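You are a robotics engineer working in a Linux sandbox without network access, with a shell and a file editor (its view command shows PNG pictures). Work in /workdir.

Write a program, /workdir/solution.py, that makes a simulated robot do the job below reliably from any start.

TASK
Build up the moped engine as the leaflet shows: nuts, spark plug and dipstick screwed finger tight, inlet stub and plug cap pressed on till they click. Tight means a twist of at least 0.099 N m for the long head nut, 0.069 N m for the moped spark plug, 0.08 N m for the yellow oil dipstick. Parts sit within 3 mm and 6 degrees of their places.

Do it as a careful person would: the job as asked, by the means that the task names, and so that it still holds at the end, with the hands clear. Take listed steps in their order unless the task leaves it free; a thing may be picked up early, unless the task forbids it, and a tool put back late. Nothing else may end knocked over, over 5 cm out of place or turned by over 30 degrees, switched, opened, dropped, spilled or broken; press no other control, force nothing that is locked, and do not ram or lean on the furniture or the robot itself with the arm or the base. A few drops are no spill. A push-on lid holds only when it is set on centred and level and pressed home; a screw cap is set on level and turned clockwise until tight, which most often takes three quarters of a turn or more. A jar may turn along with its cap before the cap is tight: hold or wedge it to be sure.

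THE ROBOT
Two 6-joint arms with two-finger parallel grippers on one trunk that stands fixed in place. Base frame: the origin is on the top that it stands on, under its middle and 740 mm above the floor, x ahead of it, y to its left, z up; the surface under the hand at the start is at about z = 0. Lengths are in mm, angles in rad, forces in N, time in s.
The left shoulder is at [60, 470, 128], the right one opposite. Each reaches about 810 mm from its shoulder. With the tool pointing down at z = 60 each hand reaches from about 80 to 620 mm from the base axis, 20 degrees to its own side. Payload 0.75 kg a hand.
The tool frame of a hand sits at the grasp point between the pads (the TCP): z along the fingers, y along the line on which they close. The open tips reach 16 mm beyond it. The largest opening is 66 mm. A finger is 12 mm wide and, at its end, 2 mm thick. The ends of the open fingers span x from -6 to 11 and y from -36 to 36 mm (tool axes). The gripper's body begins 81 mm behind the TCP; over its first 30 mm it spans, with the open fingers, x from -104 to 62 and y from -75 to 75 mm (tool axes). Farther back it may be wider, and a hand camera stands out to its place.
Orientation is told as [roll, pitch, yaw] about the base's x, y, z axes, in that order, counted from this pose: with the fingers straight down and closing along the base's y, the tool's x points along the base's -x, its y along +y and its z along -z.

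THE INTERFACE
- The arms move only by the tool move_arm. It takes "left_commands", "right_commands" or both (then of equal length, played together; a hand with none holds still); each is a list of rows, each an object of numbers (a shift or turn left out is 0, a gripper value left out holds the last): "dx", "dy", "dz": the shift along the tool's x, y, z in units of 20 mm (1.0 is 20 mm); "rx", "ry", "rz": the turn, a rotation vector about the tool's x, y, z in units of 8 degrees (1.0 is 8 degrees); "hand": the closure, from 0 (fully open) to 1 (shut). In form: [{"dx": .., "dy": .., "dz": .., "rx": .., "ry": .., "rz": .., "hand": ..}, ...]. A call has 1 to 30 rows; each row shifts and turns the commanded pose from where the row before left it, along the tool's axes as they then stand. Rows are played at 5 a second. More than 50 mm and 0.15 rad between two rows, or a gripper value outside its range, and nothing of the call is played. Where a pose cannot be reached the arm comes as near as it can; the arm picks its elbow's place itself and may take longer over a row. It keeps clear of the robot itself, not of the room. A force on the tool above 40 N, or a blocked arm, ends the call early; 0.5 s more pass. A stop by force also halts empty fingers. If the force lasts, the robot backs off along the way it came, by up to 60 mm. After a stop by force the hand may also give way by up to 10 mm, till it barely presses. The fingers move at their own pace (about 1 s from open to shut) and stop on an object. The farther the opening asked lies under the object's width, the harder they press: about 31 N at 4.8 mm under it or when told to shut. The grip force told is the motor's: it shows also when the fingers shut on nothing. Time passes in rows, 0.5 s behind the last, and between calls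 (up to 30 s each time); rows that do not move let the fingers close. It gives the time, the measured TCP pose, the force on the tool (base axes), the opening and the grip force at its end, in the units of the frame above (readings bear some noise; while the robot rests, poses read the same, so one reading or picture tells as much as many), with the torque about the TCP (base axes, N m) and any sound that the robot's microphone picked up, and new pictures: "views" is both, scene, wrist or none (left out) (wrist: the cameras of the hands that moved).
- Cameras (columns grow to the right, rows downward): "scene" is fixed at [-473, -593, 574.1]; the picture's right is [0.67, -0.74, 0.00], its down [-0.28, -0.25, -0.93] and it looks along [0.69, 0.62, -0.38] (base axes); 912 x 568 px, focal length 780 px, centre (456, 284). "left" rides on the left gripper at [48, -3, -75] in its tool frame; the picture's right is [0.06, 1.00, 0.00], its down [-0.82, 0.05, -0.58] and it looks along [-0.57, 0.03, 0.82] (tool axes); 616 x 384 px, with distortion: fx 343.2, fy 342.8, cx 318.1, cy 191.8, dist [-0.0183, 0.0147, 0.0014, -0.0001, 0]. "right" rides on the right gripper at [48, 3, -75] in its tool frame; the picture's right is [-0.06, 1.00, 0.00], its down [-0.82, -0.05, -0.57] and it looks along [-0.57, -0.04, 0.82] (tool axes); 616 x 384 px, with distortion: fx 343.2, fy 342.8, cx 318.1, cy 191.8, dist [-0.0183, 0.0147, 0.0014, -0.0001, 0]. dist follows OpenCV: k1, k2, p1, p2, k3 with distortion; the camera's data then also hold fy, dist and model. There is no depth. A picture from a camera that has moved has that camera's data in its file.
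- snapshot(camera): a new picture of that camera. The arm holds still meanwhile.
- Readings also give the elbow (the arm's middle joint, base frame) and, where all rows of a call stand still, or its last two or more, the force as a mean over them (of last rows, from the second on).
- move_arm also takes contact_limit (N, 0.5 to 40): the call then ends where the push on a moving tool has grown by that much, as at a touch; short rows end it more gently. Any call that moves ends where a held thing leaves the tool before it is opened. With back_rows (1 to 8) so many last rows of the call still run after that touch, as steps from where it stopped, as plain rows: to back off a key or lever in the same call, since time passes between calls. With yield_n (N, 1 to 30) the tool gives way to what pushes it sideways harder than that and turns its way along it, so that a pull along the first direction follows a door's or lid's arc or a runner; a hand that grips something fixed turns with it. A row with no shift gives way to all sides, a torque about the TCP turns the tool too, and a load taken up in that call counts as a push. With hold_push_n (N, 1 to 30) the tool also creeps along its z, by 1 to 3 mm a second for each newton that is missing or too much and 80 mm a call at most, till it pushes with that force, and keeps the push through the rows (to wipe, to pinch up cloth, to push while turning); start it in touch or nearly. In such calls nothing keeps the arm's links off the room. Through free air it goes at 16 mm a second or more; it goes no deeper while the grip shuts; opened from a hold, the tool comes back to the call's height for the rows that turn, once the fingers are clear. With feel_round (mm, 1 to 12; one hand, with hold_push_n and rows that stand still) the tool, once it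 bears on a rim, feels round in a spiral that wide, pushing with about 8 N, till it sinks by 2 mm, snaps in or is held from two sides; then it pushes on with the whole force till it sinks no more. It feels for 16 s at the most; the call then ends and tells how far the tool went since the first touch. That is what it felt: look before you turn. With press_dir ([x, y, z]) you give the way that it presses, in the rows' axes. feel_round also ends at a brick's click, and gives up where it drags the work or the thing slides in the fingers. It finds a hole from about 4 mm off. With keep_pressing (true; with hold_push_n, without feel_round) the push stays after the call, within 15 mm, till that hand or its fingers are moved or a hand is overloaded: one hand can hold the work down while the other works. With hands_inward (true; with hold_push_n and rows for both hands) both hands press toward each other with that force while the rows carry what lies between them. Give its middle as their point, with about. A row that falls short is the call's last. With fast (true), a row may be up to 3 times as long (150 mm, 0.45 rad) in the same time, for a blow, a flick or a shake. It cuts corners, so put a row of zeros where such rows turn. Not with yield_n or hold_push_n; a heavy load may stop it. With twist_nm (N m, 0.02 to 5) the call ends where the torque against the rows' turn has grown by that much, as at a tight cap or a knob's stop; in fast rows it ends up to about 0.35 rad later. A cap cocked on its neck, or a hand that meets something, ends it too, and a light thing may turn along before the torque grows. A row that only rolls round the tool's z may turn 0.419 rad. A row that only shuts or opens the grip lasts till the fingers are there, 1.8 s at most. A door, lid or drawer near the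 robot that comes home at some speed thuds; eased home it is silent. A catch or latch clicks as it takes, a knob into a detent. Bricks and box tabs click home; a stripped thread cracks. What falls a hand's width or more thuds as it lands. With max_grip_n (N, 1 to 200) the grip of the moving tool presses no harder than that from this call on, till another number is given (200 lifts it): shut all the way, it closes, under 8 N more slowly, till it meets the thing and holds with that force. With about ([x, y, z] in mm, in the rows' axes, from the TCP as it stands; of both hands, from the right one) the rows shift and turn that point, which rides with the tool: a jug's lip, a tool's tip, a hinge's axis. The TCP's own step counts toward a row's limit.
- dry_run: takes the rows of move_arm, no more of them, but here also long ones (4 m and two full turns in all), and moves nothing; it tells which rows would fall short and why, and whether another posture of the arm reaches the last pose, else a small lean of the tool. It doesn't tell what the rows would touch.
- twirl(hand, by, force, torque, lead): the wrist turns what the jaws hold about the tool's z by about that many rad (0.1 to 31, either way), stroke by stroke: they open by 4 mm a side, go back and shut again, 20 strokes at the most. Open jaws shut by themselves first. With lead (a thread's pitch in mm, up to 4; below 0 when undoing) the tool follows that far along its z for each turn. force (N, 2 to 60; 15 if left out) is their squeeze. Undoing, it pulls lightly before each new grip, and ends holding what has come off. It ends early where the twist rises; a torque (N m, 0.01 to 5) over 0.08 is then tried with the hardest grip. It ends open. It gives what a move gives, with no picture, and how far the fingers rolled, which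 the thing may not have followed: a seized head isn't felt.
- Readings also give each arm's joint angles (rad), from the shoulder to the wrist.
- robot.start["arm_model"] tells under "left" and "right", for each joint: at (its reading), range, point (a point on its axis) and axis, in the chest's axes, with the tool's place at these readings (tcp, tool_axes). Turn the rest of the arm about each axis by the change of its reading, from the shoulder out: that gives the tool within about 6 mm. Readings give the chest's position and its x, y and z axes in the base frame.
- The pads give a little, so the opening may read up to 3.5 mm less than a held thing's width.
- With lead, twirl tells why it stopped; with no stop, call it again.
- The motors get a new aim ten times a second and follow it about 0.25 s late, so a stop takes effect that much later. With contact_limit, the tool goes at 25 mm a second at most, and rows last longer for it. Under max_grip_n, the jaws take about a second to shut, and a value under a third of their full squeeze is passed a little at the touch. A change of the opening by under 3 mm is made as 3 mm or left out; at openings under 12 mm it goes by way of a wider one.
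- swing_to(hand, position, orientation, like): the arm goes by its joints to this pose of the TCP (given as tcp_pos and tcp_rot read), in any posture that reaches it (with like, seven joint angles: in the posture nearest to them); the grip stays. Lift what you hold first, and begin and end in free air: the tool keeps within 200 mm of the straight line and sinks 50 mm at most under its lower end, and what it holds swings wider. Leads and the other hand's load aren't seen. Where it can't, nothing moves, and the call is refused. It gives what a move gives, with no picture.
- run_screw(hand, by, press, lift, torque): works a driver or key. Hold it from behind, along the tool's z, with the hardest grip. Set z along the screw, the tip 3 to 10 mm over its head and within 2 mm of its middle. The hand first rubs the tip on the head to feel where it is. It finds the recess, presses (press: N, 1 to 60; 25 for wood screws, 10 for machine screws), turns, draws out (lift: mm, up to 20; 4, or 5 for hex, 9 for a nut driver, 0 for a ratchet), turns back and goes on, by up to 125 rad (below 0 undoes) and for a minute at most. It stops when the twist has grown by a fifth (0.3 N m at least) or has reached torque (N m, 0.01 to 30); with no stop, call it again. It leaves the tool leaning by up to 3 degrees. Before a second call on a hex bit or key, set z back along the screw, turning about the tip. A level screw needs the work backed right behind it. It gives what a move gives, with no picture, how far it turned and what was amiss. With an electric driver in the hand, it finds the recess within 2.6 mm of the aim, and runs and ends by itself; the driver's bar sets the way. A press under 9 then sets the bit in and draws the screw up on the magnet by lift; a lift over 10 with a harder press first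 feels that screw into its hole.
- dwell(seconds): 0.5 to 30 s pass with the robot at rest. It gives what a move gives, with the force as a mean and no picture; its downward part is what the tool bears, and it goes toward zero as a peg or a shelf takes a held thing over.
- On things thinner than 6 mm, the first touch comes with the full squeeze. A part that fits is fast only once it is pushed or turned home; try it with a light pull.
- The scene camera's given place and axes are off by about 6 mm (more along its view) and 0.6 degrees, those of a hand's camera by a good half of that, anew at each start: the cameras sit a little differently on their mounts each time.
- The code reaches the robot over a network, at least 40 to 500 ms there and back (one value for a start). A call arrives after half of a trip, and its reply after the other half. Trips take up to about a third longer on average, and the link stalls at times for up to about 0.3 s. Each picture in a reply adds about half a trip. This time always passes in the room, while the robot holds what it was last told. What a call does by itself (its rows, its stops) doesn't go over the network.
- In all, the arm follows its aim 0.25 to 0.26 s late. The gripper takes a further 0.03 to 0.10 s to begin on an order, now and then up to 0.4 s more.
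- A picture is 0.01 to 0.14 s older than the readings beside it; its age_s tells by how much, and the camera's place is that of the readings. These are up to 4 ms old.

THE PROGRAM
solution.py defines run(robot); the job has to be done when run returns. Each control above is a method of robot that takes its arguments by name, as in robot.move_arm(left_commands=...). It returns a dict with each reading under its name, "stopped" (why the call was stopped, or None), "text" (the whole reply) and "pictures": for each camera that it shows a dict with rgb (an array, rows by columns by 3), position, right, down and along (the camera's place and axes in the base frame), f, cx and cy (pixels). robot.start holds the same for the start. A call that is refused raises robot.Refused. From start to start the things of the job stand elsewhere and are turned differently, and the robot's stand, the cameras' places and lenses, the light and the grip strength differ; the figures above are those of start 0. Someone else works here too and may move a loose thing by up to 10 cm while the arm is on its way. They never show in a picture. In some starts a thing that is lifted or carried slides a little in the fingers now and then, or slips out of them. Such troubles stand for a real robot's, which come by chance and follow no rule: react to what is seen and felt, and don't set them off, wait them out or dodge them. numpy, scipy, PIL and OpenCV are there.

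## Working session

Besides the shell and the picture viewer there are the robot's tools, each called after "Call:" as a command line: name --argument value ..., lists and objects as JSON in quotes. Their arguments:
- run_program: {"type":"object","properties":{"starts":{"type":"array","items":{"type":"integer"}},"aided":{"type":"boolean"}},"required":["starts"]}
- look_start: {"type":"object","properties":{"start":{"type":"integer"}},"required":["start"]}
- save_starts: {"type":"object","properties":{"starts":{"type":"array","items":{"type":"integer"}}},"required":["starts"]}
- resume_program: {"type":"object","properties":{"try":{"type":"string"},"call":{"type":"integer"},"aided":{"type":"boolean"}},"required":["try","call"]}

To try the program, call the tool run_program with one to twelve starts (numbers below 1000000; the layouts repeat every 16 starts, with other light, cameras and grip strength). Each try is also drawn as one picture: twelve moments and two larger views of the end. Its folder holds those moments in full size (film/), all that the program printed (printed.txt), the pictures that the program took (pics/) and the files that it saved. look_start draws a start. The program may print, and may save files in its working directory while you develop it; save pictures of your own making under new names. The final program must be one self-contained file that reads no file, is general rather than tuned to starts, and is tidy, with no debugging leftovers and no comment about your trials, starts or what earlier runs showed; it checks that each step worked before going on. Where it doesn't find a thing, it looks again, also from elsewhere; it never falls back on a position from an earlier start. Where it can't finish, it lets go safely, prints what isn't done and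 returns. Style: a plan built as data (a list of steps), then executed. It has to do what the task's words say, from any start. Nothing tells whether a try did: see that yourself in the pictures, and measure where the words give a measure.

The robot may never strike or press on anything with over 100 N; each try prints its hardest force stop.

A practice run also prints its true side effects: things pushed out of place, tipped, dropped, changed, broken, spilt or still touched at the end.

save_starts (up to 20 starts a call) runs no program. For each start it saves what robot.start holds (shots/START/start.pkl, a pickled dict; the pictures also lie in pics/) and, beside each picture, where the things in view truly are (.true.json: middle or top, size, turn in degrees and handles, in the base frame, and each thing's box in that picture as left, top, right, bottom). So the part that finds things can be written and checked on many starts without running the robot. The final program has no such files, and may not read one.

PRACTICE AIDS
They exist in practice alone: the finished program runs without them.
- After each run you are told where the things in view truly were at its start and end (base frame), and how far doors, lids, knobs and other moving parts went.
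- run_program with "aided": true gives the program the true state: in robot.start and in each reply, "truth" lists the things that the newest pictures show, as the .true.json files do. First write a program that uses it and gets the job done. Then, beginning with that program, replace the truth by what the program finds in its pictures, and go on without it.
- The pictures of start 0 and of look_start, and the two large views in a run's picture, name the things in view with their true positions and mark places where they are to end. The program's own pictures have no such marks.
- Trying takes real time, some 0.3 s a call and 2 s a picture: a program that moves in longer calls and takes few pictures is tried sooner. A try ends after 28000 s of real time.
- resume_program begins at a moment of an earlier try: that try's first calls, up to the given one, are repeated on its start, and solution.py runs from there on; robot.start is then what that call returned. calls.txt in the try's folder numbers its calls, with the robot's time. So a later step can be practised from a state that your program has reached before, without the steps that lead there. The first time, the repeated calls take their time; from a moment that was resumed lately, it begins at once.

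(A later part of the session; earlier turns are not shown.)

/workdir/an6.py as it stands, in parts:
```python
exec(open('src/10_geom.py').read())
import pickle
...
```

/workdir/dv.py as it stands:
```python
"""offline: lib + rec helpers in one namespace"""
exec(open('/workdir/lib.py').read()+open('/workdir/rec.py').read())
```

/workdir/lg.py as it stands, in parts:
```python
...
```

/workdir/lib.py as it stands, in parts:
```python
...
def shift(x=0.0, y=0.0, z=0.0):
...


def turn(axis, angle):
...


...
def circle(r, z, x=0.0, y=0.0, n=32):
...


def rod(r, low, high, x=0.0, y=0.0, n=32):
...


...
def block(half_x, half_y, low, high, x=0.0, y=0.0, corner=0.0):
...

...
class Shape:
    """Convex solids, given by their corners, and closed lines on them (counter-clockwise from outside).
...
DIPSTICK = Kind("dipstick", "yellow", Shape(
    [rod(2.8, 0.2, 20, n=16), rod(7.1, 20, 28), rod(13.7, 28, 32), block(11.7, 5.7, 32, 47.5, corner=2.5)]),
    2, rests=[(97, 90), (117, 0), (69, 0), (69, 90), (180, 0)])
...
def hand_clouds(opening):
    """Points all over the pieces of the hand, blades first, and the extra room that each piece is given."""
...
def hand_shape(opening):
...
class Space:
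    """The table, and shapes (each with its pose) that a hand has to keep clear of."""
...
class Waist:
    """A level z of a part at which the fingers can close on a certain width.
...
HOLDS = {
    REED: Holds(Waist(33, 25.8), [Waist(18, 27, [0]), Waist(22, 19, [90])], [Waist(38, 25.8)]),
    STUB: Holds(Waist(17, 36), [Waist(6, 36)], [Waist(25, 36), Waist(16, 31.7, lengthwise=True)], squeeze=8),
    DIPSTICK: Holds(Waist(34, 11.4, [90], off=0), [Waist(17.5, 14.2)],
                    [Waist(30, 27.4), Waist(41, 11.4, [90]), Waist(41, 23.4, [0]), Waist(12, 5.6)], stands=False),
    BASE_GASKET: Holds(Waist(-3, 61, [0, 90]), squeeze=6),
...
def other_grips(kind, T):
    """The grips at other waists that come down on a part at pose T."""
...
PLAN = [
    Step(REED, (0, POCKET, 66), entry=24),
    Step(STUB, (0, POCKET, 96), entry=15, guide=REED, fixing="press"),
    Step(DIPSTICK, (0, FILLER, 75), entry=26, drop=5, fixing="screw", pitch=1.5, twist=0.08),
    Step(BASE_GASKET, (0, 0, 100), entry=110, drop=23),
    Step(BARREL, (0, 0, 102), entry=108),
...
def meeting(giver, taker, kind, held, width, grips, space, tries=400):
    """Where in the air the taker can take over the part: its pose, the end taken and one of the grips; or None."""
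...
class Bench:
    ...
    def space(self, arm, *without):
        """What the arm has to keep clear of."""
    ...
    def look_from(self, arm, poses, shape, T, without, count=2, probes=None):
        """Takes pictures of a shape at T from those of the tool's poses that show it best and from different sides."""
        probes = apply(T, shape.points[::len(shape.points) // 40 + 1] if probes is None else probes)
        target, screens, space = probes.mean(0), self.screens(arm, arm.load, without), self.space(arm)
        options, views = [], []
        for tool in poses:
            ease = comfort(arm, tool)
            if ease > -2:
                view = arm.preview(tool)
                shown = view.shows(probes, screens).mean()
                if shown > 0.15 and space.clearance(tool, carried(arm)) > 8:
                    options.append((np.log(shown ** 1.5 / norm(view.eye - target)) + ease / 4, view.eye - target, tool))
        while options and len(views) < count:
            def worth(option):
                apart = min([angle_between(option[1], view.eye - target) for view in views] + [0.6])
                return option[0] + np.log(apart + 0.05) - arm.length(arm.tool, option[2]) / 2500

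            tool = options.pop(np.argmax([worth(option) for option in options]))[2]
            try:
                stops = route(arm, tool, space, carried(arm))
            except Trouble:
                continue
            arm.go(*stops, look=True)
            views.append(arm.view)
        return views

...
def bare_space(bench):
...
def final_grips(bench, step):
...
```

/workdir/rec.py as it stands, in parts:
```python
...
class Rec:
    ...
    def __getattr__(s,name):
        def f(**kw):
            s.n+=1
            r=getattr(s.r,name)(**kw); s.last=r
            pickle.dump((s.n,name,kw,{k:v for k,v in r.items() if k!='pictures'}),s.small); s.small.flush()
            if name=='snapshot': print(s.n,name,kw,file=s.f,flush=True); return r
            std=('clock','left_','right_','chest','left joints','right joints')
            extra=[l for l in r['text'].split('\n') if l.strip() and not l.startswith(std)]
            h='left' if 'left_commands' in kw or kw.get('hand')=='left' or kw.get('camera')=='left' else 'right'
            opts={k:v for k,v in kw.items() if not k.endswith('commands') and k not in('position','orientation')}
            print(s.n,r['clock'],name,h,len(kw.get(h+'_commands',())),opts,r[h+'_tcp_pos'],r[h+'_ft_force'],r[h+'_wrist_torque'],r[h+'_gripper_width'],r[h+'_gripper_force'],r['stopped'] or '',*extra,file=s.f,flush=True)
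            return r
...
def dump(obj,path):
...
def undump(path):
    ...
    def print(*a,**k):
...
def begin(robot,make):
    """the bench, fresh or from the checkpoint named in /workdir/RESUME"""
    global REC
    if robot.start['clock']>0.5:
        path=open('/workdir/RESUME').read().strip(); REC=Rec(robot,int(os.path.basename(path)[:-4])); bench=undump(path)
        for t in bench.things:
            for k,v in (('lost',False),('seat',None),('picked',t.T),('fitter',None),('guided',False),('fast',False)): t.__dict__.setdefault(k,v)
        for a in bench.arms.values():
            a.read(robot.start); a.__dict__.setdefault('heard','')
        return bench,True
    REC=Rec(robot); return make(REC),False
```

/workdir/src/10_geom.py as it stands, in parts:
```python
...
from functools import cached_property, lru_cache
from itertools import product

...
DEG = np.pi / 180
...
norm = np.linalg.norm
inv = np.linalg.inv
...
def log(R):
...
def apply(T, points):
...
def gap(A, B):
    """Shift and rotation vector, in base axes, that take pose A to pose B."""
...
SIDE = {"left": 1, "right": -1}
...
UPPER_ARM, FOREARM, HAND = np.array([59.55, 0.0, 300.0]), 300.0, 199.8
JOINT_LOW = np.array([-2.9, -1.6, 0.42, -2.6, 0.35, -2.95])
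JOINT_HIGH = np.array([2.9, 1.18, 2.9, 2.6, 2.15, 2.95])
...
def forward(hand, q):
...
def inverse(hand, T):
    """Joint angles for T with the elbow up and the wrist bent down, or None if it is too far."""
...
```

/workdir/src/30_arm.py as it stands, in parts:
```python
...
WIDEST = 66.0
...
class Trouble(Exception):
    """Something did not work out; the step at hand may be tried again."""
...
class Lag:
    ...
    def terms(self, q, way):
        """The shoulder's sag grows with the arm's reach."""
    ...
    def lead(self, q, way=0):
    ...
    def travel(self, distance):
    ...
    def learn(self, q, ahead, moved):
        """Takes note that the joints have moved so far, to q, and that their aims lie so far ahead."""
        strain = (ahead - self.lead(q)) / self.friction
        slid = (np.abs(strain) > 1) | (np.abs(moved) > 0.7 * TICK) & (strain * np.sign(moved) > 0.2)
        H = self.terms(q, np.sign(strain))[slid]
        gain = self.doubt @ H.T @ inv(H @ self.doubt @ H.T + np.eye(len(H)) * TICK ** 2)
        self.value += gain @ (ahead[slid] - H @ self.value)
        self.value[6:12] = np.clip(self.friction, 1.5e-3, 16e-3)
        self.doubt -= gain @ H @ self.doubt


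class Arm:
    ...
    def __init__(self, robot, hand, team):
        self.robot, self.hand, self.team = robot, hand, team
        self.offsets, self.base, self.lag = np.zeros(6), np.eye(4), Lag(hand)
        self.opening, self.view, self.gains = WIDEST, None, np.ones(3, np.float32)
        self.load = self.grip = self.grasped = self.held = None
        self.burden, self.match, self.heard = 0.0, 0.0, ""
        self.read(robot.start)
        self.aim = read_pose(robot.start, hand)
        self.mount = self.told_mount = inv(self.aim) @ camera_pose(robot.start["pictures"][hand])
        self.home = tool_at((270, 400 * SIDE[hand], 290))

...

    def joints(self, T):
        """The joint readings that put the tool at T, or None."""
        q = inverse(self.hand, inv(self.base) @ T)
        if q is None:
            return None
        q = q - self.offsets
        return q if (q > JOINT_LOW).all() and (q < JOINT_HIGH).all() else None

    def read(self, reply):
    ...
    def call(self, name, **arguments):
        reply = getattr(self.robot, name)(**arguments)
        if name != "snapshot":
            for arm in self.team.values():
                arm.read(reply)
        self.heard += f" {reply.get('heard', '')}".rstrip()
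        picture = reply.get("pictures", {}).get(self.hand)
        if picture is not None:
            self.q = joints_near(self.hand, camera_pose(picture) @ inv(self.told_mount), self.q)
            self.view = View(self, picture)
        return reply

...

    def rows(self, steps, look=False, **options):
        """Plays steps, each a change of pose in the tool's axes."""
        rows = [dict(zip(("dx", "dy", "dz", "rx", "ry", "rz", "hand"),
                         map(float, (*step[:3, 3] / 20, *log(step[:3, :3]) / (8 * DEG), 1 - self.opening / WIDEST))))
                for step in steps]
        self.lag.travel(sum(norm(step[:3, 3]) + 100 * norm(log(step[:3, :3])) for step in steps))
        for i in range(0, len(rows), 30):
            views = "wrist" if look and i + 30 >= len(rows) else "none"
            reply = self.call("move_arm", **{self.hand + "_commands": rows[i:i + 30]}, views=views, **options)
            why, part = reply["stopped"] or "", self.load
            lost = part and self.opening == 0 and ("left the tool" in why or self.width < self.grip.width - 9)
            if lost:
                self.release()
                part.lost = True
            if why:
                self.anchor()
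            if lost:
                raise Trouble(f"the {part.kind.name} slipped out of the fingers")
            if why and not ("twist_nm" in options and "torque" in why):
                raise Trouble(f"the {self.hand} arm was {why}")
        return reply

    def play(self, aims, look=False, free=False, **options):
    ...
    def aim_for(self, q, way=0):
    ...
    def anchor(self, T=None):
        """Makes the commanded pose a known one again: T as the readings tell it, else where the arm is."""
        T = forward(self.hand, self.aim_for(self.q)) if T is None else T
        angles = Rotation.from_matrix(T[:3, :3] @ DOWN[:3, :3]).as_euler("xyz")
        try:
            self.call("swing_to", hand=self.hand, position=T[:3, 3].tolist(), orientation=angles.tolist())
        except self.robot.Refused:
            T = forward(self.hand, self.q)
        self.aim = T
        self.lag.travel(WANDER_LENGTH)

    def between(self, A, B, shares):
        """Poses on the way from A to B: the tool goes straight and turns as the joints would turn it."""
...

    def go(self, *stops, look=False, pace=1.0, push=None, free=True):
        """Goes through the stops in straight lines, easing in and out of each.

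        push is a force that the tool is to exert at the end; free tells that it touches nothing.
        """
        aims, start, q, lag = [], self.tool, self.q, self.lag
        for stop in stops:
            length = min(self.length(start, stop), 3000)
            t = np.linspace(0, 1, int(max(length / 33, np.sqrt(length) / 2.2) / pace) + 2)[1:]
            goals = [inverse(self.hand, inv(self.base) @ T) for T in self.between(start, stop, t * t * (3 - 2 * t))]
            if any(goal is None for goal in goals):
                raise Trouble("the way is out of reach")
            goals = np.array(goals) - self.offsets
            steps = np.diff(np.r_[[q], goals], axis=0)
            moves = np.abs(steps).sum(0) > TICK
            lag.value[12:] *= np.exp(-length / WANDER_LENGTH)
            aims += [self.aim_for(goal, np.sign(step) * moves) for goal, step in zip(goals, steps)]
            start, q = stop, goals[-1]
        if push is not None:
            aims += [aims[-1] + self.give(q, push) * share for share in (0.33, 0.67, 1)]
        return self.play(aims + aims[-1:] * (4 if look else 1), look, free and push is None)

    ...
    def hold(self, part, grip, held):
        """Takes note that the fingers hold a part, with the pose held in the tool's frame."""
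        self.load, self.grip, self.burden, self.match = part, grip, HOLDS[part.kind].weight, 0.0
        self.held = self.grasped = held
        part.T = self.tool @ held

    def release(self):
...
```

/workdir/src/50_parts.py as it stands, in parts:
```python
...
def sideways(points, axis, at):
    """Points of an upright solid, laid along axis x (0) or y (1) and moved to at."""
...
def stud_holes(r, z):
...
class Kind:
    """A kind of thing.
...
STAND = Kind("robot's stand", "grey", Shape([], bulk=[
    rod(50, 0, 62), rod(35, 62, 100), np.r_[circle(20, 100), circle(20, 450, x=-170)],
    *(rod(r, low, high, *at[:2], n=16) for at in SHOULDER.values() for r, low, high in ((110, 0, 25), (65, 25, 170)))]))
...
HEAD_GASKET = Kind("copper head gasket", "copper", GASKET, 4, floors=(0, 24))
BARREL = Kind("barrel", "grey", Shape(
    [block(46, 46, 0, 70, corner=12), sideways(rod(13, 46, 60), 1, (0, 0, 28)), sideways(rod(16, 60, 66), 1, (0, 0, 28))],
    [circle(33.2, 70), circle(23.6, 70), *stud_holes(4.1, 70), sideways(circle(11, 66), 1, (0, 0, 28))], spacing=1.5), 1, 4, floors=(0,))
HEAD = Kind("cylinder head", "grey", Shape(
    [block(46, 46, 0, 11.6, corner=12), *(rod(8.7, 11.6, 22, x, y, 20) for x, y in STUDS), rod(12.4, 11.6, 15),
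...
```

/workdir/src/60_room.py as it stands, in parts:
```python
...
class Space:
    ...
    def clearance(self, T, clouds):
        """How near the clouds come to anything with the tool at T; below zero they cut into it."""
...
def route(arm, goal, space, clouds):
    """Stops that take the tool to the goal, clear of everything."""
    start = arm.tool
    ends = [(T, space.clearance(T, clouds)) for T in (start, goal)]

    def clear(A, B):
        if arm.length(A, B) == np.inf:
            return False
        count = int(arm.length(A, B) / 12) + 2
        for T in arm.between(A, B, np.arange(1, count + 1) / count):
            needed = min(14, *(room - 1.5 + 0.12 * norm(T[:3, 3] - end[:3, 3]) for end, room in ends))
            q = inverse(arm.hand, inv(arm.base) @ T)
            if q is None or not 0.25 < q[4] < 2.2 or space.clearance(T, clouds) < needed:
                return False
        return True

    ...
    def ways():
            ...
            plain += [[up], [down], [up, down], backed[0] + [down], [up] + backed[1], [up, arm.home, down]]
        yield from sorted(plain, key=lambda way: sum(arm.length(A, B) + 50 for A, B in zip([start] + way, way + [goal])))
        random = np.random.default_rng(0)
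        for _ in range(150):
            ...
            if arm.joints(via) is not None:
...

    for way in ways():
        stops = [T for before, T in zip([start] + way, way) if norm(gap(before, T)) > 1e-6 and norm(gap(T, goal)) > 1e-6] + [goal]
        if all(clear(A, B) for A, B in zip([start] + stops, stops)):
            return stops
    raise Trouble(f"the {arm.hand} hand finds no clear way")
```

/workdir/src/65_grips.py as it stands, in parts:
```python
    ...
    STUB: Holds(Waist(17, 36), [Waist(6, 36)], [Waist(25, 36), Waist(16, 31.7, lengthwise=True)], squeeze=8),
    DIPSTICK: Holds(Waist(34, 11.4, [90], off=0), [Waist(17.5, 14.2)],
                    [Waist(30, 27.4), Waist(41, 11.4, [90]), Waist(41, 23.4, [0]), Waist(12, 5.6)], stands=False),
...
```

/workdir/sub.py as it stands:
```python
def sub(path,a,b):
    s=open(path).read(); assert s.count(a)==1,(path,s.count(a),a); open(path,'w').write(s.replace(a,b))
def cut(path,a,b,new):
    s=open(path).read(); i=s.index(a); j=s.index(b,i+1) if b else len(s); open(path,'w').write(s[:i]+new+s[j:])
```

```bash
cd /workdir && python3 lg.py 033_start3 250 275 | grep -v "fit best" | cut -c1-200 | head -40; python3 pv.py 033_start3 256,259,262,265 2
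```

```text
250 L 7 V [473.7 342.8 68.9] [0.9 0.4 -1.5] [-0.01 -0.02 -0.05] 61.4 6.8
 # held moved [0. -0.6 -0.2] [-0. -0.7 0.1] off plan [0. -0.6 -0.4] [-0. -0.7 0.1] q0.58
251 L 24 V [215.8 107.5 267.7] [-1.6 3.0 -2.7] [-0.08 0.02 0.06] 61.4 7.5
252 L 11 V [368.2 156.8 268.3] [-3.5 2.7 -2.9] [0.0 -0.06 -0.03] 61.4 6.8
 # fit line_up moved [-0. -0.6 -0.1] [0. -0. -0.3] q0.50 n253
253 L 11 V [299.1 107.2 230.9] [3.2 -4.3 1.5] [0.02 0.01 0.05] 61.4 7.5
 # held moved [-0. 0. -0.] [0.2 0.2 0.1] off plan [-0. -0.6 -0.4] [0.2 -0.5 0.2] q0.61
254 L 3  [300.3 106.9 226.5] [2.5 -3.7 0.6] [-0.01 0.02 0.0] 61.4 7.1
255 L 7 V [299.3 107.0 214.9] [2.7 -4.5 0.8] [0.06 0.01 -0.01] 61.4 7.1
 # held moved [-1.6 0.4 0.3] [0.1 1.4 -0.6] off plan [-1.6 -0.2 -0.1] [0.2 0.9 -0.4] q0.29
256 R 19 V [203.7 -54.8 244.5] [-0.8 -2.2 -1.8] [-0.01 -0.01 -0.02] 19.0 0.0
257 R 18 V [424.4 -111.5 266.6] [-5.1 -2.7 -2.8] [0.0 -0.03 -0.07] 19.0 0.1
 # held moved [1.8 -0.4 -0.6] [-0.1 12.5 0.5] off plan [0.2 -0.6 -0.7] [0. 13.4 0.1] q0.53
258 R 27  [273.4 -395.6 291.6] [1.0 0.4 1.8] [0.01 -0.02 0.05] 19.0 0.1
 # witness [279, 354] sees [1.8 0.6 -0.4] [-0.3 12.6 0.3] off plan [0.2 0.4 -0.5] [-0.2 13.6 -0.1] q0.61 ADOPTED
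 # entered [-0.2 -1. -7.3]
259 L 9  [297.6 107.0 190.7] [-1.3 0.0 -1.9] [-0.02 -0.08 0.15] 57.6 7.2 stopped in row 8 (L hand): the held thing L the tool; the commanded pose is now the measured one 
260 731.0 swing_to L 0 {'hand': 'L'} [297.6 107.0 190.7] [1.3 -3.1 -2.8] [-0.03 0.01 0.08] 57.6 6.9
 # Trouble: the copper head gasket slipped out of the fingers.
261 L 2 G200} [297.6 107.7 190.7] [-0.8 -0.5 -0.4] [-0.04 0.0 0.02] 65.5 0.0
262 L 4  [296.6 116.7 221.8] [-1.0 -0.8 -1.6] [-0.04 0.03 -0.04] 65.5 0.2
263 L 10 V [300.9 142.7 263.6] [2.7 -2.8 1.3] [0.03 0.03 0.04] 65.5 0.1
264 L 23 V [269.0 114.0 262.8] [-0.7 3.5 -1.6] [-0.03 0.03 -0.04] 65.5 0.0
 # sits False [-0. -0. 0.] True
265 L 9 V [252.6 109.9 291.5] [-1.4 3.7 -1.9] [-0.05 0.02 -0.08] 65.5 0.0
266 L 13 V [251.8 139.5 281.3] [2.2 -4.3 2.6] [0.03 0.06 0.05] 65.5 0.0
267 L 11 V [350.1 158.7 276.9] [-3.4 3.0 -3.5] [-0.01 -0.02 0.06] 65.5 0.1
268 L 22 V [300.2 210.6 280.4] [2.7 -2.2 2.2] [0.0 0.06 -0.03] 65.5 0.1
269 L 30  [349.0 257.2 274.5] [-2.1 1.0 -1.9] [0.05 0.0 0.05] 65.5 0.0
270 L 2 V [349.2 257.2 274.7] [-3.3 2.6 -1.5] [0.03 0.0 0.05] 65.5 0.1
271 L 12 V [141.2 137.2 253.3] [-1.0 4.7 -1.8] [-0.05 0.02 -0.02] 65.5 0.0
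 # sight copper head gasket 6 183.11842123340114 False [298. 101. 174.] -> [297.9 101.1 173.6] axis [0. 0.01 1. ]
272 L 17 V [131.7 208.1 260.6] [1.2 -2.0 1.5] [0.03 -0.03 -0.02] 65.5 0.0
273 L 10 V [247.5 307.8 271.1] [-2.1 1.2 -1.3] [-0.03 -0.01 0.06] 65.5 0.1
274 L 18 V [375.7 308.5 271.5] [-2.5 1.4 -1.5] [-0.04 -0.03 0.01] 65.5 0.3
275 L 12 V [324.7 356.8 276.7] [1.8 -0.9 1.2] [0.07 0.05 -0.06] 65.5 0.1
```

View /tmp/m.png

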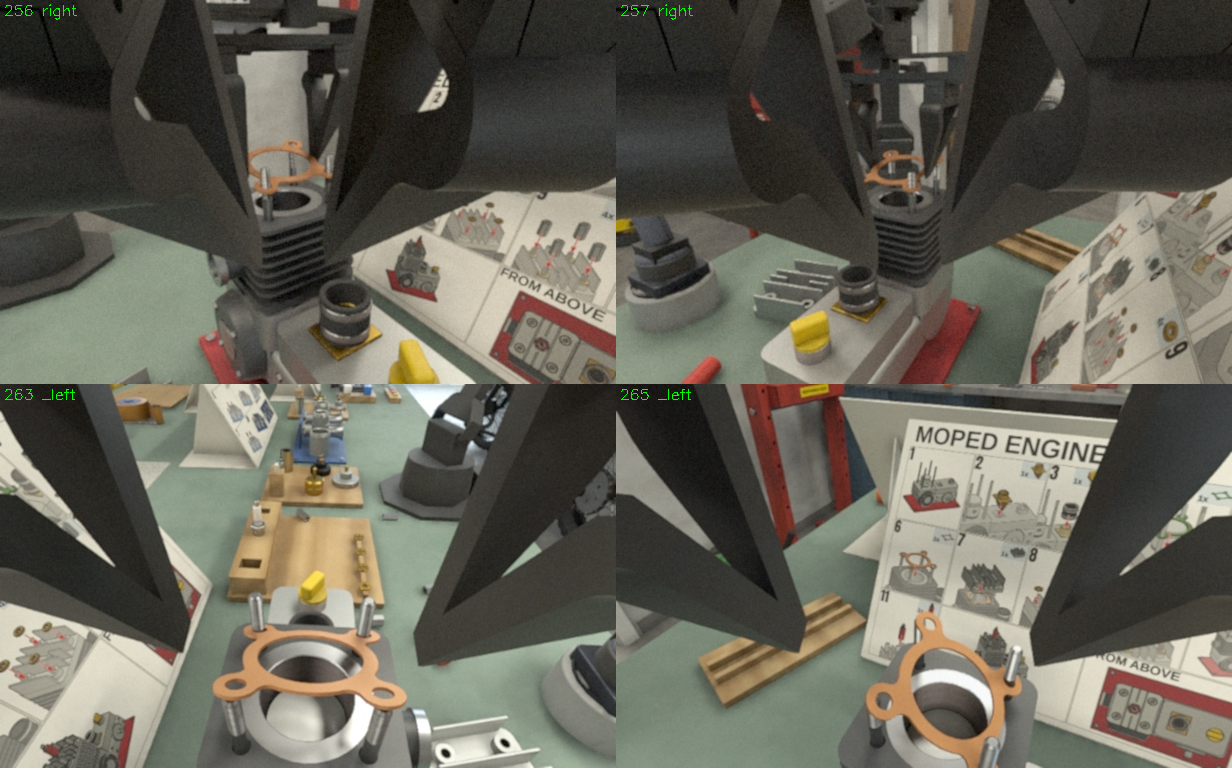

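```bash
cd /workdir && cp -r src src_bak_ctx9 && sed -n 1,20p src/10_geom.py && cat > ed1.py <<'E'
from sub import sub
A='src/30_arm.py'
sub(A,'''        H = self.terms(q, np.sign(strain))[slid]
''','''        slid &= np.abs(ahead - self.lead(q)) < 0.04
        H = self.terms(q, np.sign(strain))[slid]
''')
sub(A,'''        self.burden, self.match, self.heard = 0.0, 0.0, ""
''','''        self.burden, self.match, self.span, self.heard = 0.0, 0.0, 0.0, ""
''')
sub(A,'''    def joints(self, T):
        """The joint readings that put the tool at T, or None."""
        q = inverse(self.hand, inv(self.base) @ T)
        if q is None:
            return None
        q = q - self.offsets
        return q if (q > JOINT_LOW).all() and (q < JOINT_HIGH).all() else None
''','''    def joints(self, T, slack=0.0):
        """The joint readings that put the tool at T; None if it is out of reach, or the forearm would meet the stand."""
        q, (x, y, z) = inverse(self.hand, inv(self.base) @ T), apply(T, -Z * HAND)
        if q is None or y * SIDE[self.hand] < 90 and x < 106 - z / 3 - 100 * slack:
            return None
        q = q - self.offsets
        return q if (q > JOINT_LOW - slack).all() and (q < JOINT_HIGH + slack).all() else None
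''')
sub(A,'''        reply = getattr(self.robot, name)(**arguments)
        if name != "snapshot":
''','''        try:
            reply = getattr(self.robot, name)(**arguments)
        except self.robot.Refused as refusal:
            raise Trouble(f"the robot refused: {refusal}") from None
        if name not in ("snapshot", "dry_run"):
''')
sub(A,'''        except self.robot.Refused:
            T = forward''','''        except Trouble:
            T = forward''')
sub(A,'''    def rows(self, steps, look=False, **options):
        """Plays steps, each a change of pose in the tool's axes."""
        rows = [dict(zip(("dx", "dy", "dz", "rx", "ry", "rz", "hand"),
                         map(float, (*step[:3, 3] / 20, *log(step[:3, :3]) / (8 * DEG), 1 - self.opening / WIDEST))))
                for step in steps]
        self.lag.travel(sum(norm(step[:3, 3]) + 100 * norm(log(step[:3, :3])) for step in steps))
        for i in range(0, len(rows), 30):
            views = "wrist" if look and i + 30 >= len(rows) else "none"
            reply = self.call("move_arm", **{self.hand + "_commands": rows[i:i + 30]}, views=views, **options)
            why, part = reply["stopped"] or "", self.load
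            lost = part and self.opening == 0 and ("left the tool" in why or self.width < self.grip.width - 9)
            if lost:
                self.release()
                part.lost = True
            if why:
                self.anchor()
            if lost:
                raise Trouble(f"the {part.kind.name} slipped out of the fingers")
            if why and not ("twist_nm" in options and "torque" in why):
                raise Trouble(f"the {self.hand} arm was {why}")
        return reply
''','''    def commands(self, steps):
        """The robot's rows for steps, each a change of pose in the tool's axes."""
        rows = [(*step[:3, 3] / 20, *log(step[:3, :3]) / (8 * DEG), 1 - self.opening / WIDEST) for step in steps]
        return {self.hand + "_commands": [dict(zip(("dx", "dy", "dz", "rx", "ry", "rz", "hand"), map(float, row))) for row in rows]}

    def rows(self, steps, look=False, **options):
        """Plays steps, and raises Trouble if the arm or its load does not follow."""
        self.lag.travel(sum(norm(step[:3, 3]) + 100 * norm(log(step[:3, :3])) for step in steps))
        for i in range(0, len(steps), 30):
            views = "wrist" if look and i + 30 >= len(steps) else "none"
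            reply = self.call("move_arm", **self.commands(steps[i:i + 30]), views=views, **options)
            why, part = reply["stopped"] or "short of its aim" * ("out of reach" in reply["text"]), self.load
            if why:
                self.anchor()
            if part and ("left the tool" in why or self.width < 1.5):
                self.release()
                part.lost = True
                raise Trouble(f"the {part.kind.name} slipped out of the fingers")
            if part and self.width < self.span - 5:
                self.span = self.width
                raise Trouble(f"the {part.kind.name} has slid in the fingers")
            if why and not ("twist_nm" in options and "torque" in why):
                raise Trouble(f"the {self.hand} arm was {why}")
        return reply
''')
sub(A,'''    def go(self, *stops, look=False,''','''    def can_pass(self, stops):
        """Asks the robot whether it would follow the way through these stops."""
        shares = np.linspace(0, 1, 30 // len(stops) + 1)[1:]
        way = [self.joints(T, 0.5) for A, B in zip([self.tool] + stops, stops) for T in self.between(A, B, shares)]
        aims = [self.aim] + [forward(self.hand, self.aim_for(q)) for q in way if q is not None]
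        return "short" not in self.call("dry_run", **self.commands(inv(A) @ B for A, B in zip(aims, aims[1:])))["text"]

    def go(self, *stops, look=False,''')
sub(A,'''        self.held = self.grasped = held
        part.T''','''        self.held, self.grasped, self.span = held, held, self.width
        part.T''')
R='src/60_room.py'
sub(R,'''    ends = [(T, space.clearance(T, clouds)) for T in (start, goal)]
''','''    ends = [(T, space.clearance(T, clouds)) for T in (start, goal)]
    slack = 0.05 + np.maximum(np.maximum(JOINT_LOW - arm.q, arm.q - JOINT_HIGH).max(), 0)
''')
sub(R,'''            q = inverse(arm.hand, inv(arm.base) @ T)
            if q is None or not 0.25 < q[4] < 2.2 or space.clearance(T, clouds) < needed:
''','''            if arm.joints(T, slack) is None or space.clearance(T, clouds) < needed:
''')
sub(R,'''    for way in ways():
        stops = [T for before, T in zip([start] + way, way) if norm(gap(before, T)) > 1e-6 and norm(gap(T, goal)) > 1e-6] + [goal]
        if all(clear(A, B) for A, B in zip([start] + stops, stops)):
            return stops
''','''    options = ([T for before, T in zip([start] + way, way) if norm(gap(before, T)) > 1e-6 and norm(gap(T, goal)) > 1e-6] + [goal]
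               for way in ways())
    for stops in islice((stops for stops in options if all(map(clear, [start] + stops, stops))), 8):
        if arm.can_pass(stops):
            return stops
''')
sub('src/10_geom.py','from itertools import product','from itertools import islice, product')
sub('src/50_parts.py','rod(50, 0, 62), rod(35, 62, 100), np.r_[circle(20, 100), circle(20, 450, x=-170)],',
 'rod(53, 0, 62), rod(35, 62, 100), np.r_[circle(31, 100, x=-7), circle(31, 550, x=-157)],')
sub('rec.py','''            if name=='snapshot': print''','''            if name=='dry_run':
                if 'short' in r['text']: print('  # dry',s.n,r['text'][:200],file=s.f,flush=True)
                return r
            if name=='snapshot': print''')
sub('rec.py','''            pickle.dump((s.n,name,kw,''','''            if name!='dry_run': pickle.dump((s.n,name,kw,''')
sub('rec.py',"a.__dict__.setdefault('heard','')","a.__dict__.setdefault('heard',''); a.__dict__.setdefault('span',a.width)")
E
python3 ed1.py && python3 build.py && cat an14.py
```

```text
from copy import copy
from functools import cached_property, lru_cache
from itertools import product

import cv2
import numpy as np
from scipy.sparse import coo_matrix
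from scipy.sparse.csgraph import connected_components
from scipy.spatial import ConvexHull
from scipy.spatial.transform import Rotation

cv2.setNumThreads(1)

# ---------------------------------------------------------------- geometry
# Poses are 4 x 4 matrices; lengths are in mm and angles in rad.

DEG = np.pi / 180
X, Y, Z = np.eye(3)
norm = np.linalg.norm
inv = np.linalg.inv
from off import *
import sys,time
KINDS={k.name:k for k in vars(lib).values() if isinstance(k,Kind)}
log=pickle.load(open('runs/011_start0/log.pkl','rb'))
def mk():
    arms={}
    for h in SIDE: arms[h]=Arm(Fake(log[0][2]),h,arms)
    for a in arms.values(): a.q=a.joints(a.home)
    return arms
for k in map(int,sys.argv[1:]):
    things=[Thing(KINDS[n],T) for n,T in pickle.load(open(f'/tmp/things{k}.pkl','rb'))]
    L=levelling([t for t in things if t.kind in (ENGINE,BOARD,RACK,BARREL,HEAD)])
    for t in things[1:]: t.T=L@t.T
    arms=mk(); engine=things[1]; engine.mounted=True; out=[]; t0=time.time()
    for step in PLAN:
        part=next(t for t in things if t.kind is step.kind and not t.mounted); s=step.kind.name.split()[-1][:4]+':'
        if step.kind is REED and part.T[2,2]<-0.9: part.T=pose(part.T[:3,3]*(1,1,0))
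        if step.kind in (WASHER,): part.T=frame(part.T[:3,3],Z,X)
        try:
          for n in range(4):
            space=Space(screens_of([t for t in things if t is not part])); bare=Space(screens_of([t for t in things if t.mounted or t.kind in (LEAFLET,STAND)]))
            final={a:mounting_grips(a,step,engine,bare) for a in arms.values()}
            r=best_pick(part,final,space,bare)
            if r is None: raise Trouble('none')
            sc,arm,grip,opening,T=r; part.T=T
            tool=T@grip.T; top=grip.waist is HOLDS[step.kind].top
            room=widest_room(space,tool@shift(z=-4-3*top),grip.width)[0]
            s+=arm.hand[0].upper()+('t' if top else f'{HOLDS[step.kind].waists.index(grip.waist)}a{angle_between(-tool[:3,2],Z)/DEG:.0f}d{grip.depth:.0f}')+(f'(r{room:.1f})' if room<3 else '')
            arm.load,arm.held,arm.width=part,inv(grip.T),grip.width
            if top and best_seat(arm,step,engine,arm.held,min(66,grip.width+8),space): break
            if grip.waist in HOLDS[step.kind].low and meeting(arm,arm.other,step.kind,arm.held,grip.width,final[arm.other],space): s+='H'; break
            part.T=parking(arm,T,space); s+=f'P' if step.kind is not WASHER else ''
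        except Trouble as e: s+='!'+str(e)
        part.T=engine.T@step.seat; part.mounted=True; out+=[s] if s not in('gask:Lt','barr:Lt','head:Lt','wash:RtLt','wash:Lt','plug:RtPLt') else []
    print(k,f'{time.time()-t0:.0f}s',' '.join(out),flush=True)
```

```bash
cd /workdir && for s in 1 4 6; do python3 lg.py 033_start$s 75 125 | grep -B3 "snap" | cut -c1-110 | head -5;  python3 lg.py 033_start$s 75 125 | grep " G" | cut -c1-110 | tail -4; done; cat > an36.py <<'E'
from dv import *
b=undump('runs/033_start0/ck/118.pkl')
step=PLAN[2]; final=final_grips(b,step); bare=bare_space(b)
print({a.hand:len(v) for a,v in final.items()})
R,L=b.arms['right'],b.arms['left']
own=Space([(DIPSTICK.shape,np.eye(4))],table=False)
for z,w in ((17.5,14.2),(27,27.4),(30,27.4)):
  W=Waist(z,w); HOLDS[DIPSTICK].waists=[W]
  for tilt,spin in DIPSTICK.rests[:4]:
    T=turn(X,tilt*DEG)@turn(Z,spin*DEG); out=[]
    for g in list(other_grips(DIPSTICK,T))[::2]:
        if own.clearance(g.T,hand_clouds(round(g.width+2)))<-0.3: out.append('x'); continue
        m=meeting(R,L,DIPSTICK,inv(g.T),g.width,final[L],bare,100)
        if m:
            giving=g.T; hand=Space([(hand_shape(round(w)), giving), (hand_shape(round(w + 10)), giving @ shift(z=-10))], table=False)
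            out.append('%.1f'%hand.clearance(m[2].T,hand_clouds(round(m[2].width+12))))
        else: out.append('-')
    print(z,tilt,spin,out)
E
OMP_NUM_THREADS=1 python3 an36.py
```

```text
80 R 2 G200} [302.2 16.0 130.5] [-3.0 -3.3 1.4] [0.09 -0.02 0.0] 35.0 27.6
81 R 5  [302.0 16.4 130.2] [-1.4 -2.6 7.3] [-0.13 0.04 0.04] 35.0 27.4
82 R 5  [302.4 16.8 130.2] [-0.6 -4.9 12.0] [0.1 -0.1 -0.02] 35.0 27.5
83 R 5  [301.9 16.5 128.6] [0.3 -1.7 19.3] [0.09 -0.08 -0.1] 35.0 28.3  heard: snap
--
98 L 2 G200} [404.8 -78.3 50.3] [-3.4 4.5 -1.0] [0.02 -0.02 -0.04] 14.3 29.1
105 R 2 G200} [268.7 -414.4 291.4] [-2.4 0.3 -1.3] [-0.05 0.01 -0.03] 23.8 0.0
109 R 2 G200} [201.5 22.7 217.0] [1.7 -0.9 1.9] [-0.03 -0.01 0.05] 10.9 29.0
110 L 2 G200} [180.9 60.4 200.8] [-0.1 -1.2 -1.2] [-0.02 0.05 0.03] 24.1 0.0
110 R 5  [295.4 17.7 132.2] [-0.5 0.7 9.6] [-0.05 0.12 0.03] 34.7 30.8
111 R 5  [295.4 17.8 131.8] [-1.9 0.5 14.3] [0.08 0.04 0.02] 34.7 31.3
112 R 5  [295.0 17.0 131.7] [0.7 5.4 17.1] [-0.01 0.08 0.02] 34.7 31.5
113 R 6  [295.0 17.6 129.7] [-1.6 0.0 21.7] [-0.05 0.15 0.0] 34.9 31.9  heard: snap
93 R 2 G8} [209.9 -92.3 34.1] [-1.5 -0.4 3.4] [0.04 -0.03 -0.02] 31.0 9.6
109 R 2 G200} [294.8 18.3 132.9] [2.2 5.0 3.8] [-0.06 0.03 -0.06] 34.7 31.1
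116 R 2 G200} [294.9 16.8 130.0] [-1.2 -0.6 -0.4] [0.02 0.05 0.0] 43.8 0.0
121 R 2 G200} [298.5 -4.9 198.2] [-1.6 -1.6 -1.0] [-0.03 -0.03 -0.01] 47.8 0.0
88 R 6  [295.8 21.4 129.9] [0.0 -0.6 7.7] [0.06 -0.07 -0.02] 34.5 24.4
89 R 5  [295.4 21.2 130.0] [-1.8 -2.8 14.6] [0.02 -0.08 -0.01] 34.5 23.6
90 R 5  [295.3 20.8 129.9] [-0.7 -0.1 17.3] [0.01 -0.04 0.03] 34.5 24.2
91 R 6  [295.8 20.4 121.1] [2.3 4.6 20.2] [-0.05 0.0 -0.14] 34.7 23.9  heard: snap
109 R 2 G200} [145.2 43.5 19.4] [-0.6 -0.2 3.9] [-0.03 0.05 0.02] 24.2 0.0
114 L 2 G200} [169.8 48.8 89.7] [1.1 -1.8 -0.2] [0.0 -0.05 0.0] 26.0 0.1
119 L 2 G200} [151.4 43.1 22.9] [0.6 3.4 0.2] [0.05 0.02 0.0] 14.5 24.9
125 R 2 G200} [267.9 -398.1 286.5] [1.2 0.8 1.6] [-0.04 -0.05 -0.02] 24.2 0.1
{'left': 2, 'right': 2}
17.5 97 90 ['5.5', '6.0', '6.9', '8.2', '7.9', 'x', 'x', 'x', 'x', '5.5', '6.0', '6.8', '8.1', '7.3', 'x', 'x', 'x', 'x', '6.2', '5.9', '6.8', '8.0', '7.0', 'x', 'x', 'x', 'x', 'x', 'x', 'x', '5.9', '8.2', '7.8', '6.6', '5.8', '6.2', 'x', 'x', 'x', '6.6', '8.3', '7.9', '6.7', '5.8', '5.4']
17.5 117 0 ['9.3', '10.4', '10.5', '9.8', '8.3', '8.0', '4.9', 'x', 'x', '8.6', '9.7', '8.9', '7.9', '7.2', '8.2', '5.3', 'x', 'x', '7.7', '7.8', '8.5', '6.4', '6.9', '8.2', '6.0', 'x', 'x', 'x', '4.3', '7.5', '8.0', '6.7', '8.2', '8.4', '6.6', '6.0', 'x', 'x', '6.9', '8.4', '7.6', '7.9', '10.0', '9.6', '7.8']
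17.5 69 0 ['8.3', '8.0', '4.9', 'x', 'x', 'x', 'x', 'x', 'x', '7.4', '7.9', '4.9', 'x', 'x', 'x', 'x', 'x', 'x', '7.6', '7.4', 'x', 'x', 'x', 'x', 'x', 'x', 'x', 'x', 'x', 'x', 'x', 'x', 'x', '5.9', '8.8', '7.4', 'x', 'x', 'x', 'x', 'x', 'x', '6.5', '8.6', '7.4']
17.5 69 90 ['7.3', '8.4', '7.5', 'x', 'x', 'x', 'x', 'x', 'x', '7.3', '8.2', '6.6', 'x', 'x', 'x', 'x', 'x', 'x', '7.6', '7.7', 'x', 'x', 'x', 'x', 'x', 'x', 'x', 'x', 'x', 'x', 'x', 'x', 'x', '6.8', '8.8', '7.4', 'x', 'x', 'x', 'x', 'x', 'x', '7.7', '8.6', '7.1']
27 97 90 ['-', '-', '-', '-', '-', '-', '-', '-', '-', '-', '-', '-', '-', '-', '-', '-', '-', '-', '-', '-', '-', '-', '-', '-', '-', '-', '-', '-', '-', '-', '-', '-', '-', '-', '-', '-', '-', '-', '-', '-', '-', '-', '-', '-', '-']
27 117 0 ['4.2', '4.1', '4.4', '4.5', '4.4', '4.1', '4.1', '3.5', '-', '3.3', '3.3', '2.8', '2.4', '2.4', '2.2', '1.3', '2.1', '-', '-', '-', '-', '-', '-', '-', '-', '-', '-', '1.2', '-', '-', '-', '-', '1.2', '1.4', '1.1', '-', '3.0', '2.1', '2.3', '2.2', '2.6', '2.8', '3.4', '3.7', '3.5']
27 69 0 ['4.4', '4.1', '4.1', '3.5', '-', '-', '-', '-', '-', '2.4', '2.2', '1.3', '1.5', '-', '-', '-', '-', '-', '-', '-', '-', '-', '-', '-', '-', '-', '-', '-', '-', '-', '-', '-', '1.0', '-', '-', '-', '-', '-', '-', '-', '3.0', '2.2', '2.3', '2.2', '2.6']
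27 69 90 ['-', '-', '-', '-', '-', '-', '-', '-', '-', '-', '-', '-', '-', '-', '-', '-', '-', '-', '-', '-', '-', '-', '-', '-', '-', '-', '-', '-', '-', '-', '-', '-', '-', '-', '-', '-', '-', '-', '-', '-', '-', '-', '-', '-', '-']
30 97 90 ['-', '-', '-', '-', '-', '-', '-', '-', '-', '-', '-', '-', '-', '-', '-', '-', '-', '-', '-', '-', '-', '-', '-', '-', '-', '-', '-', '-', '-', '-', '-', '-', '-', '-', '-', '-', '-', '-', '-', '-', '-', '-', '-', '-', '-']
30 117 0 ['4.0', '4.2', '4.1', '4.1', '4.1', '4.1', '3.6', '2.9', '-', '2.5', '2.3', '2.3', '1.5', '2.1', '1.1', '1.6', '1.6', '-', '-', '-', '-', '-', '-', '-', '-', '-', '-', '-', '-', '-', '-', '-', '-', '-', '-', '-', '1.7', '1.5', '1.6', '2.2', '2.1', '2.4', '2.4', '2.6', '2.5']
30 69 0 ['4.1', '4.1', '3.6', '2.9', '-', '-', '-', '-', '-', '2.1', '1.2', '1.6', '1.4', '-', '-', '-', '-', '-', '-', '-', '-', '-', '-', '-', '-', '-', '-', '-', '-', '-', '-', '-', '-', '-', '-', '-', '-', '-', '-', '-', '-', '1.6', '1.6', '2.1', '2.1']
30 69 90 ['-', '-', '-', '-', '-', '-', '-', '-', '-', '-', '-', '-', '-', '-', '-', '-', '-', '-', '-', '-', '-', '-', '-', '-', '-', '-', '-', '-', '-', '-', '-', '-', '-', '-', '-', '-', '-', '-', '-', '-', '-', '-', '-', '-', '-']
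```

```bash
cd /workdir && cat > ed2.py <<'E'
from sub import sub,cut
sub('src/65_grips.py','Waist(17.5, 14.2)','Waist(18, 14.2)')
P='src/50_parts.py'
cut(P,'BARREL = Kind(','HEAD = Kind(','''FINS, PIPE = block(46, 46, 0, 70, corner=12), [sideways(rod(r, *span), 1, (0, 0, 28)) for r, span in ((13, (46, 60)), (16, (60, 66)))]
EXHAUST = Shape(PIPE, [sideways(circle(11, 66), 1, (0, 0, 28))], [FINS])
BARREL = Kind("barrel", "grey", Shape(
    [FINS, *PIPE], [circle(33.2, 70), circle(23.6, 70), *stud_holes(4.1, 70)], spacing=1.5), 1, 4, floors=(0,))
''')
E
cat sub.py; grep -n "BARREL = " -A3 src/50_parts.py
```

```text
def sub(path,a,b):
    s=open(path).read(); assert s.count(a)==1,(path,s.count(a),a); open(path,'w').write(s.replace(a,b))
def cut(path,a,b,new):
    s=open(path).read(); i=s.index(a); j=s.index(b,i+1) if b else len(s); open(path,'w').write(s[:i]+new+s[j:])
70:BARREL = Kind("barrel", "grey", Shape(
71-    [block(46, 46, 0, 70, corner=12), sideways(rod(13, 46, 60), 1, (0, 0, 28)), sideways(rod(16, 60, 66), 1, (0, 0, 28))],
72-    [circle(33.2, 70), circle(23.6, 70), *stud_holes(4.1, 70), sideways(circle(11, 66), 1, (0, 0, 28))], spacing=1.5), 1, 4, floors=(0,))
73-HEAD = Kind("cylinder head", "grey", Shape(
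```

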